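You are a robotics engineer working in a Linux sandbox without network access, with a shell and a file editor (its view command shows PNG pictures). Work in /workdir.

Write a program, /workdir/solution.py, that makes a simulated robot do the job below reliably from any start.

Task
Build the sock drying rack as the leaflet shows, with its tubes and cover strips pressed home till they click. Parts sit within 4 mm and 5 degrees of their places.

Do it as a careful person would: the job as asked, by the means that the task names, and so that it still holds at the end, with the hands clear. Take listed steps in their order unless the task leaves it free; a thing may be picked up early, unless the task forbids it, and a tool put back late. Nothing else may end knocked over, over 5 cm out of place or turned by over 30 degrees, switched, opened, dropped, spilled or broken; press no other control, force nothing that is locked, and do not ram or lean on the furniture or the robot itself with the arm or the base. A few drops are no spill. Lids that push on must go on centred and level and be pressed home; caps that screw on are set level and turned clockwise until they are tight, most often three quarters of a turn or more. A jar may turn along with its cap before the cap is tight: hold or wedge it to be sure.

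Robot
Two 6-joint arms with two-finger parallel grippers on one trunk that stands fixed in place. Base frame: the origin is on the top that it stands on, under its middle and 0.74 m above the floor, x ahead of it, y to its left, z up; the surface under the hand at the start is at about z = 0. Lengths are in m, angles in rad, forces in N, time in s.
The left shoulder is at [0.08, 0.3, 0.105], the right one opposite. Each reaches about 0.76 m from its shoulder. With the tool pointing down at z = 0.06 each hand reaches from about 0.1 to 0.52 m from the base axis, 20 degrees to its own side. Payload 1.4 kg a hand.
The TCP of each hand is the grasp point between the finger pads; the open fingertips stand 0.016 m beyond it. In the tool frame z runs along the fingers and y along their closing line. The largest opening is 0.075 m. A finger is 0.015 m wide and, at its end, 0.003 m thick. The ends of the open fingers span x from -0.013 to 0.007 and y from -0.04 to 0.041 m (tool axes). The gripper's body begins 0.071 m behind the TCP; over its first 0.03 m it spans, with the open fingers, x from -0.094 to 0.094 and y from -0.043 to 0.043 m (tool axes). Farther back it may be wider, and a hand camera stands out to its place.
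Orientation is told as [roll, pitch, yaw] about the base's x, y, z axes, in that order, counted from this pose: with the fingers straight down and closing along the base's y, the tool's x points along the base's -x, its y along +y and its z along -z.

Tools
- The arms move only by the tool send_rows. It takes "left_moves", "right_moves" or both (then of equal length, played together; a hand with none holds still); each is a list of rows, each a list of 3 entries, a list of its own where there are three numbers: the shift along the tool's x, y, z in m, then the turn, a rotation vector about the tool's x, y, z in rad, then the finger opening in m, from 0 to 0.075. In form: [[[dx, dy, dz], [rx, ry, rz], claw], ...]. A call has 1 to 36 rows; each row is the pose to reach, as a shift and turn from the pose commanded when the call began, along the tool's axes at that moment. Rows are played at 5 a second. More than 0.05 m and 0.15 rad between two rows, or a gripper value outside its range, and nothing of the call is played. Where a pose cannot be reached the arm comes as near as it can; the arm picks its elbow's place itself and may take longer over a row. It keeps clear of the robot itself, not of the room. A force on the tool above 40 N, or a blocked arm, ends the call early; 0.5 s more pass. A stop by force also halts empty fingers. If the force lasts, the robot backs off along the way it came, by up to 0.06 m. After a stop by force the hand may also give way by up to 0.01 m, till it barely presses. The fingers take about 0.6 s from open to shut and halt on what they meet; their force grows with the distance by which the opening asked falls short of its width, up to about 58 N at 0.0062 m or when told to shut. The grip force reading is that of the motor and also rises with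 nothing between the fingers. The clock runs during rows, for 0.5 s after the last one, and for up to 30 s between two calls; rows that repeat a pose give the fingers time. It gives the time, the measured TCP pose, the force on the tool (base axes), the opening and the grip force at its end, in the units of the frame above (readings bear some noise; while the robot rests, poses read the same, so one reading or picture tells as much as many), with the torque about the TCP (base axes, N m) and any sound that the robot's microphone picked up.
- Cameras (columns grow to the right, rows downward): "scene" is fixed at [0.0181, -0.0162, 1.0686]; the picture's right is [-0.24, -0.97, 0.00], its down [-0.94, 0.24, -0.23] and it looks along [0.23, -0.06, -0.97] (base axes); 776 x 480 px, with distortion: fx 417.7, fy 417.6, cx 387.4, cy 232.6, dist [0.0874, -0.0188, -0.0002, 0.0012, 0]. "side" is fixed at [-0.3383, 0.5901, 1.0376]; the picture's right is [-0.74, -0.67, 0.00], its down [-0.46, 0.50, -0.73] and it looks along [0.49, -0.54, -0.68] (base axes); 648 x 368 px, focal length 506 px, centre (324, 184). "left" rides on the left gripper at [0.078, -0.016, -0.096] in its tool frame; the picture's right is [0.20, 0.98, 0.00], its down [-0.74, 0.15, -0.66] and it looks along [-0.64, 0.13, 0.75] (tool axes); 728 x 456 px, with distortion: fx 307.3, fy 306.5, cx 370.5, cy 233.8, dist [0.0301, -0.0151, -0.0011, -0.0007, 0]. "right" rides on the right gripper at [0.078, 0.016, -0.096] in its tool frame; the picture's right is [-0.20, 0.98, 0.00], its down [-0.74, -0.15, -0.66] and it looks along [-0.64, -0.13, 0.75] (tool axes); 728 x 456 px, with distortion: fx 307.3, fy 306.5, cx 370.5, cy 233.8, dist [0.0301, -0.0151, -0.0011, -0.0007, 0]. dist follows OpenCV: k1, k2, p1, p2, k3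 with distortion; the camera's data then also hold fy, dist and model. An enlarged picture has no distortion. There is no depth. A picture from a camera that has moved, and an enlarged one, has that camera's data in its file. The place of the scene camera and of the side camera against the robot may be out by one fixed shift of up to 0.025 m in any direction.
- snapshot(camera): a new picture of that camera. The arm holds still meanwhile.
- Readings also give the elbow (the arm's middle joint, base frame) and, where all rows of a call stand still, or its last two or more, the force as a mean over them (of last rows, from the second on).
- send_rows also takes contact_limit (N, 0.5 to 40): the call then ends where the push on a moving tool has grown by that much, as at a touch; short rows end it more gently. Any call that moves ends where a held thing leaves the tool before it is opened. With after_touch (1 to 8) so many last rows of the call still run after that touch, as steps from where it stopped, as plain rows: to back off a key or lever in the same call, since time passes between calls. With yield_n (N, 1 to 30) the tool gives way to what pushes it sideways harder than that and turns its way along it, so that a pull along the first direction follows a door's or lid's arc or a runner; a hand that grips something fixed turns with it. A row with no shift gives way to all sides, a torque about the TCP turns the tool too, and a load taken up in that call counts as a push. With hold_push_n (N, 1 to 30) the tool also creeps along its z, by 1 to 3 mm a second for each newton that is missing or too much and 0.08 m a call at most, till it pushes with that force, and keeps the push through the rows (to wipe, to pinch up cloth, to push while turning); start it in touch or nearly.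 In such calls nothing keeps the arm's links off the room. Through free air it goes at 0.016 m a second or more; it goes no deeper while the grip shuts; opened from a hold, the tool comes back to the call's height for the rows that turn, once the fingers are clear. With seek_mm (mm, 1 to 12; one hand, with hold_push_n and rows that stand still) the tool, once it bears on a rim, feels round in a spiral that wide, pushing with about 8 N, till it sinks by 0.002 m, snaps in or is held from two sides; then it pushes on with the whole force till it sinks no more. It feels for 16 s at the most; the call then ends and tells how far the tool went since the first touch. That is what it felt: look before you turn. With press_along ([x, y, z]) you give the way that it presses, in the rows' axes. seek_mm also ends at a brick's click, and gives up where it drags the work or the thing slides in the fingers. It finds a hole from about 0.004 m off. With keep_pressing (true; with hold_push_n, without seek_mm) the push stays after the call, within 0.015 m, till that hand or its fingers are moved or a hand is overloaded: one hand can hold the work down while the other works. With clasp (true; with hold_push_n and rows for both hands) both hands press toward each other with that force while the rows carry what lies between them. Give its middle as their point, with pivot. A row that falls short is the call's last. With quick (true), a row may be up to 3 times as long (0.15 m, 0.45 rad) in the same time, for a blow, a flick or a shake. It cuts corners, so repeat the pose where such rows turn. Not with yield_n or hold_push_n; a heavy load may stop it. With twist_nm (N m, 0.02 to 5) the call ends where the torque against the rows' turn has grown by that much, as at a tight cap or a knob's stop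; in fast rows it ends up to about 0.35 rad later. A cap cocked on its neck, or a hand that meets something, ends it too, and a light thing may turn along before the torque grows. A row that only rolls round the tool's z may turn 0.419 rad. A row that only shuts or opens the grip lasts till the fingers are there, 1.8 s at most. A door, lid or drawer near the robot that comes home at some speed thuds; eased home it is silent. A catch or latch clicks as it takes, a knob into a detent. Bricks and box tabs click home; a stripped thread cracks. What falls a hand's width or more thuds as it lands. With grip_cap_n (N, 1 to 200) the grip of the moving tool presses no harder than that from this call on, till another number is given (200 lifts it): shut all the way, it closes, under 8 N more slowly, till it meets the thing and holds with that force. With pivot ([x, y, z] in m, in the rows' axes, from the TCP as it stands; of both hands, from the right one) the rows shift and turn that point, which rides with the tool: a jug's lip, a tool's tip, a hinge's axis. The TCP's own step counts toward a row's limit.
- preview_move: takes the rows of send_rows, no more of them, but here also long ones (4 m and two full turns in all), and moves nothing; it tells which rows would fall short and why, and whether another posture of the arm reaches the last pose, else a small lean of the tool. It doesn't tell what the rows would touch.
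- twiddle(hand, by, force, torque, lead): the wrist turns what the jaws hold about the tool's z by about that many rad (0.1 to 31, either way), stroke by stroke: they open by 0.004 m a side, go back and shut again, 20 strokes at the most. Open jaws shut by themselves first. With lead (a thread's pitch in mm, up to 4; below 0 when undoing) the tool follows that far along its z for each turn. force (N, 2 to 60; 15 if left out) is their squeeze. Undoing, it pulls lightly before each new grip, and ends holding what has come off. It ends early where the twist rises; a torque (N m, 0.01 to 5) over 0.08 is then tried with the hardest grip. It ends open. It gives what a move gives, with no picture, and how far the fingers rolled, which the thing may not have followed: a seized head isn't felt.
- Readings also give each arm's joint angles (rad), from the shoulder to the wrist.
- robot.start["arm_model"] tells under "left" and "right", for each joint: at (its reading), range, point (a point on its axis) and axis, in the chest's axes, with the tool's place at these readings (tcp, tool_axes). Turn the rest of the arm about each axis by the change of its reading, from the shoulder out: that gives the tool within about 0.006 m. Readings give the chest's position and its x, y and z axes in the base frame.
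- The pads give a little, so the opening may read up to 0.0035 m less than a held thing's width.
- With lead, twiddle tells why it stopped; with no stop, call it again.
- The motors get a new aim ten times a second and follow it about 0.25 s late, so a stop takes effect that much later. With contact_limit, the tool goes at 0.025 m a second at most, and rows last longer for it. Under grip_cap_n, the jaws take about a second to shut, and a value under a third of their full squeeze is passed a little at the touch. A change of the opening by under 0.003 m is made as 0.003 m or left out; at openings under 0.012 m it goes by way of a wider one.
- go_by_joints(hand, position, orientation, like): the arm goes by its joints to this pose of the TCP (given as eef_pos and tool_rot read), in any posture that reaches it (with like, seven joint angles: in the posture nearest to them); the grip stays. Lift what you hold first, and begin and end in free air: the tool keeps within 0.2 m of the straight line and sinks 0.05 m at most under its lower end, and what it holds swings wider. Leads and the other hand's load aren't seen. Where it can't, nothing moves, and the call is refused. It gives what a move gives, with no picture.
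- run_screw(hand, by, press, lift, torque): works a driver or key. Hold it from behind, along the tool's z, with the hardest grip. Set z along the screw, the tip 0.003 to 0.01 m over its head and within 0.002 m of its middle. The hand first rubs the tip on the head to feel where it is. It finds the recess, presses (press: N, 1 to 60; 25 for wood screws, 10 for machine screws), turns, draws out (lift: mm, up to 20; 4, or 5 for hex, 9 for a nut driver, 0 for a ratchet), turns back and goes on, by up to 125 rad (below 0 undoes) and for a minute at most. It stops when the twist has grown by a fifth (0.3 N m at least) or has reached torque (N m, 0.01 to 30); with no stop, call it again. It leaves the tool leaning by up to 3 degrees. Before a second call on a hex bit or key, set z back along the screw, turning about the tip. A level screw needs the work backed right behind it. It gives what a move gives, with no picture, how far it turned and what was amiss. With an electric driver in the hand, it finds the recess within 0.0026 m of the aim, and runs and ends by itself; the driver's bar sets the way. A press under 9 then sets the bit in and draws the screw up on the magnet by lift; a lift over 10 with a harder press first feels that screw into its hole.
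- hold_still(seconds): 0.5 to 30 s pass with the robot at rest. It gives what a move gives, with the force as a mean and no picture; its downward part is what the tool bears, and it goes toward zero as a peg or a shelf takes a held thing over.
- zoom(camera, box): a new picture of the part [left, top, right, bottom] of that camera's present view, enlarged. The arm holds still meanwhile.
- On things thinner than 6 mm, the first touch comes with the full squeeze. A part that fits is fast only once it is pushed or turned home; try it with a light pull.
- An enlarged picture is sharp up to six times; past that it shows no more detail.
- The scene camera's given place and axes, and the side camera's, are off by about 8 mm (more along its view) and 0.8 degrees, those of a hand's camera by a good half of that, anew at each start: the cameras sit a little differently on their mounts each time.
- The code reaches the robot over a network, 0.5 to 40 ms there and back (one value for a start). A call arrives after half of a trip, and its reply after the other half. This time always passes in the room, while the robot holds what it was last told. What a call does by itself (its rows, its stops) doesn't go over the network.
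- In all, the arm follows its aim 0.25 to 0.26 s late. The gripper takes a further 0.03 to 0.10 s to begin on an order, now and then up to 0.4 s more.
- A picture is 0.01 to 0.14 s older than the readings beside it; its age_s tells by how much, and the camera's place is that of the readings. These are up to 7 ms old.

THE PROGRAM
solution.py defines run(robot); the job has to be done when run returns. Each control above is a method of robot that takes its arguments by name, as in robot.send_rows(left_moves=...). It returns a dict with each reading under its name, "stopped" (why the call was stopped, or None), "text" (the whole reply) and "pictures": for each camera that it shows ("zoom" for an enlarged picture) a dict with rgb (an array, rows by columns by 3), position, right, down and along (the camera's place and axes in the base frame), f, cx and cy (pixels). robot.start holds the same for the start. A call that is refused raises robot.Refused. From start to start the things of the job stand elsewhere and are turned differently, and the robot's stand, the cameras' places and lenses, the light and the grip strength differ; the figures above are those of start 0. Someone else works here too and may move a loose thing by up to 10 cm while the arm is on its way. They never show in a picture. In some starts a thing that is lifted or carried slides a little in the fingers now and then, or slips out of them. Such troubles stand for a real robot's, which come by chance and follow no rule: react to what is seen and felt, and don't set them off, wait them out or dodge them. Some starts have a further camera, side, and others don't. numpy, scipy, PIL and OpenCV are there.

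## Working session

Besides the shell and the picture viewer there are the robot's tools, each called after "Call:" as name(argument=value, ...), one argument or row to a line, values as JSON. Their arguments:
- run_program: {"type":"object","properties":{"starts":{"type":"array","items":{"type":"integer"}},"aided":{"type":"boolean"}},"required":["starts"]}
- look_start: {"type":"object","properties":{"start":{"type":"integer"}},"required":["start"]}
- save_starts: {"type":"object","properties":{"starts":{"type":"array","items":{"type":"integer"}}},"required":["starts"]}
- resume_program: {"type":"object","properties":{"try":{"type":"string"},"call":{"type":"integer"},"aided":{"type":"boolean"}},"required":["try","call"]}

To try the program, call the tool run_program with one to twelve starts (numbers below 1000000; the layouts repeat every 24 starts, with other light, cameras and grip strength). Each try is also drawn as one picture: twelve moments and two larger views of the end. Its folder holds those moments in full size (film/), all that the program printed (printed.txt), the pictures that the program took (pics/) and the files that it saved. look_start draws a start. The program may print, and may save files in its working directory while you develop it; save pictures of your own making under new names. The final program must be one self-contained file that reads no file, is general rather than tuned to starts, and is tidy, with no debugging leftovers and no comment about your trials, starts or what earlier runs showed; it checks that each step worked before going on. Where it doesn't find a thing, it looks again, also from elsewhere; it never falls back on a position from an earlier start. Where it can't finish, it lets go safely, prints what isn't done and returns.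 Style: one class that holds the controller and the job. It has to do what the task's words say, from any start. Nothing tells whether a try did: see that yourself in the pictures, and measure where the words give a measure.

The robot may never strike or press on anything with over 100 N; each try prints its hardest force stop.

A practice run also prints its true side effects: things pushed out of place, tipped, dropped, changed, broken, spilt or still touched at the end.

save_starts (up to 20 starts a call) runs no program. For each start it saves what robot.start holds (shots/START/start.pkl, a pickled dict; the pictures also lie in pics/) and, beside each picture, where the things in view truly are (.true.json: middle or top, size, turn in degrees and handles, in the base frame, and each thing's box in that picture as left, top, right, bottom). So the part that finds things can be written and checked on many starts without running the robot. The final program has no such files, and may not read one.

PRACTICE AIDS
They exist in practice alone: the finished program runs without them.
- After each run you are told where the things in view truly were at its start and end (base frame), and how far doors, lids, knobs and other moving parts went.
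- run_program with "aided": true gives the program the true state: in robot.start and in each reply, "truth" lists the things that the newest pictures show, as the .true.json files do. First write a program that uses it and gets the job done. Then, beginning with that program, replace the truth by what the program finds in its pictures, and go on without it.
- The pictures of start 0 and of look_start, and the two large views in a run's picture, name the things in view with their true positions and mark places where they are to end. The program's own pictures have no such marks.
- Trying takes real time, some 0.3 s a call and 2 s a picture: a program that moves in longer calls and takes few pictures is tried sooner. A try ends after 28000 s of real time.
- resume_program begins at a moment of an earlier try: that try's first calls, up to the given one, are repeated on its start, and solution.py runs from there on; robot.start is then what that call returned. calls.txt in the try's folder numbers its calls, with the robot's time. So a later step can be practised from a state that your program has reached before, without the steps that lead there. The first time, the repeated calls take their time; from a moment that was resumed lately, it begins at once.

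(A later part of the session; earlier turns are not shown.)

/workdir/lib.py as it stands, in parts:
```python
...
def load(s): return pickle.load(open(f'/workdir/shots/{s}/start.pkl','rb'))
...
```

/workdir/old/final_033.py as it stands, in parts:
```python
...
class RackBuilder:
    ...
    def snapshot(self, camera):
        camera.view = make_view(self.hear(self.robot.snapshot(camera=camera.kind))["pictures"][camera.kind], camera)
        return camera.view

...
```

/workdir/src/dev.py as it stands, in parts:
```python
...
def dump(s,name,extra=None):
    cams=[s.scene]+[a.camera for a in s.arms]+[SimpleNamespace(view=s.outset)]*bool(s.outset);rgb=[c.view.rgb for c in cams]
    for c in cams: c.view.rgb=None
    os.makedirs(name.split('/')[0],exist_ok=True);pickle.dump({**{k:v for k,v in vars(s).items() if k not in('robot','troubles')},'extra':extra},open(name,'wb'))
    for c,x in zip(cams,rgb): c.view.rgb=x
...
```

View /workdir/runs/033_start464/film.png

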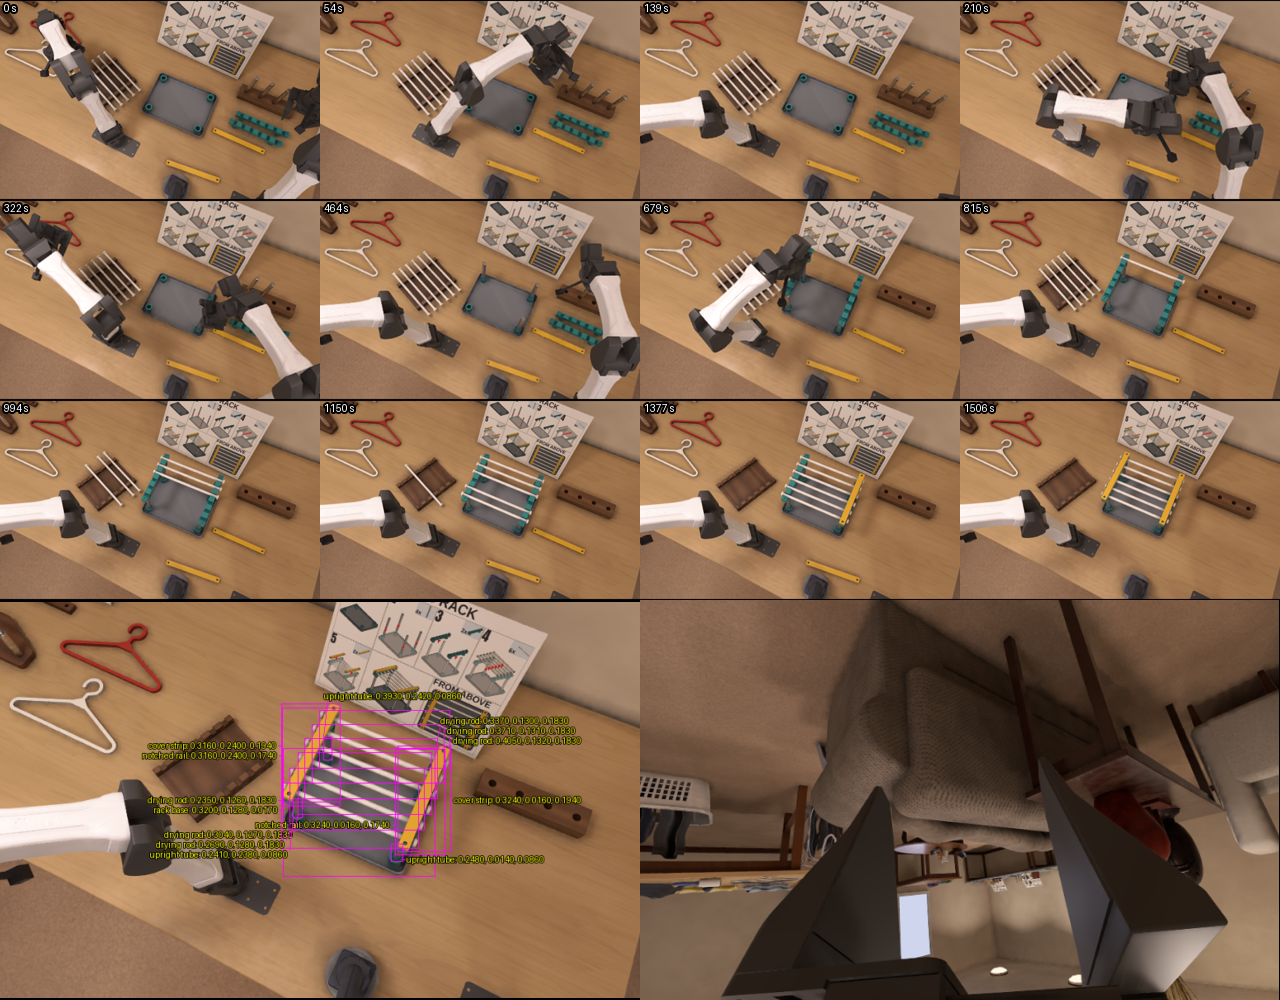

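```bash
cd /workdir && cmp solution.py old/final_033.py && cat > solution.py <<'E'
import pickle
def run(robot):
    print(robot.start["text"][:1500])
    out = [robot.start]
    for camera in ("scene", "right", "side"):
        try:
            out.append(robot.snapshot(camera=camera))
        except robot.Refused as e:
            print(e)
    pickle.dump(out, open("probe.pkl", "wb"))
E
```

```text
(no output)
```

Call:
resume_program(
  try="033_start464",
  call=219,
  aided=true,
)

```text
start 464: the program ran to its end; ended at 471 s after 3 calls; force stops 0; side effects: socks tube1 is still touched; picture: runs/034_start464/film.png
truly, at the start (base frame, m): rack base middle [0.32, 0.128, 0.017], turned -88.0 degrees; notched rail middle [0.337, -0.199, 0.024], turned -1.0 degrees; notched rail middle [0.383, -0.212, 0.024], turned 1.0 degrees; drying rod middle [0.186, 0.495, 0.023], turned -112.0 degrees; drying rod middle [0.217, 0.482, 0.023], turned -112.0 degrees; drying rod middle [0.249, 0.469, 0.023], turned -112.0 degrees; drying rod middle [0.28, 0.457, 0.023], turned -112.0 degrees; drying rod middle [0.312, 0.444, 0.023], turned -112.0 degrees; drying rod middle [0.343, 0.431, 0.023], turned -112.0 degrees; upright tube middle [0.493, -0.108, 0.085], turned -89.0 degrees; upright tube middle [0.494, -0.168, 0.085], turned -89.0 degrees; upright tube middle [0.495, -0.229, 0.085], turned -101.0 degrees; upright tube middle [0.495, -0.288, 0.085], turned -89.0 degrees; cover strip middle [0.086, -0.034, 0.005], turned -172.0 degrees; cover strip middle [0.282, -0.154, 0.005], turned 1.0 degrees; tube holder middle [0.494, -0.198, 0.016], turned -89.0 degrees
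truly, at the end (base frame, m): rack base middle [0.32, 0.128, 0.017], turned -88.0 degrees; notched rail middle [0.337, -0.199, 0.024], turned -1.0 degrees; notched rail middle [0.383, -0.212, 0.024], turned 1.0 degrees; drying rod middle [0.186, 0.495, 0.023], turned -112.0 degrees; drying rod middle [0.217, 0.482, 0.023], turned -112.0 degrees; drying rod middle [0.249, 0.469, 0.023], turned -112.0 degrees; drying rod middle [0.28, 0.457, 0.023], turned -112.0 degrees; drying rod middle [0.312, 0.444, 0.023], turned -112.0 degrees; drying rod middle [0.343, 0.431, 0.023], turned -112.0 degrees; upright tube middle [0.393, 0.242, 0.086], turned -13.0 degrees; upright tube middle [0.353, 0.14, 0.439], turned -6.0 degrees; upright tube middle [0.248, 0.014, 0.086], turned 11.0 degrees; upright tube middle [0.4, 0.019, 0.086], turned 5.0 degrees; cover strip middle [0.086, -0.034, 0.005], turned -172.0 degrees; cover strip middle [0.282, -0.154, 0.005], turned 1.0 degrees
time: 471.2
left_eef_pos: [-0.1817, 0.5656, 0.3204]
left_tool_rot: [0.01, -0.67, 2.307]
left_ft_force: [-0.3, 0.0, 0.5]
left_ft_torque: [0.0, 0.0, 0.03]
left_finger_gap: 0.0456
left_grasp_force: 0.0
left_joint angles: [-2.304, 0.145, 0.0, 0.927, 1.4, 1.585, 0.003]
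left_elbow: [0.021, 0.3429, 0.3659]
right_eef_pos: [0.3278, 0.128, 0.4896]
right_tool_rot: [-0.89, -1.506, 1.978]
right_ft_force: [0.1, -1.3, -1.6]
right_ft_torque: [0.02, -0.03, 0.03]
right_finger_gap: 0.0148
right_grasp_force: 57.9
right_joint angles: [0.983, 0.293, 0.0, 0.691, 0.628, 1.468, -0.056]
right_elbow: [0.1131, -0.22, 0.358]
right joints allow a turn about the tool's z of: [2.094, -1.92]
chest position: [0.0, -0.0, 0.1051]
chest axes: [[1.0, 0.0, 0.0], [0.0, 1.0, 0.0], [0.0, 0.0, 1.0]]
stops so far: 1
stopped in row 28 (right hand): the arm was blocked; the commanded pose is now the measured one
```

```bash
cd /workdir && cp old/final_033.py solution.py; ls -d runs/034*; ls runs/034*/pics runs/034*/film
```

```text
runs/034_start464
runs/034_start464/film:
00_0s.png
01_24s.png
02_54s.png
03_86s.png
04_110s.png
05_149s.png
06_178s.png
07_222s.png
08_265s.png
09_336s.png
10_400s.png
11_471s.png

runs/034_start464/pics:
258_scene.json
258_scene.png
259_right.json
259_right.png
260_side.json
260_side.png
```

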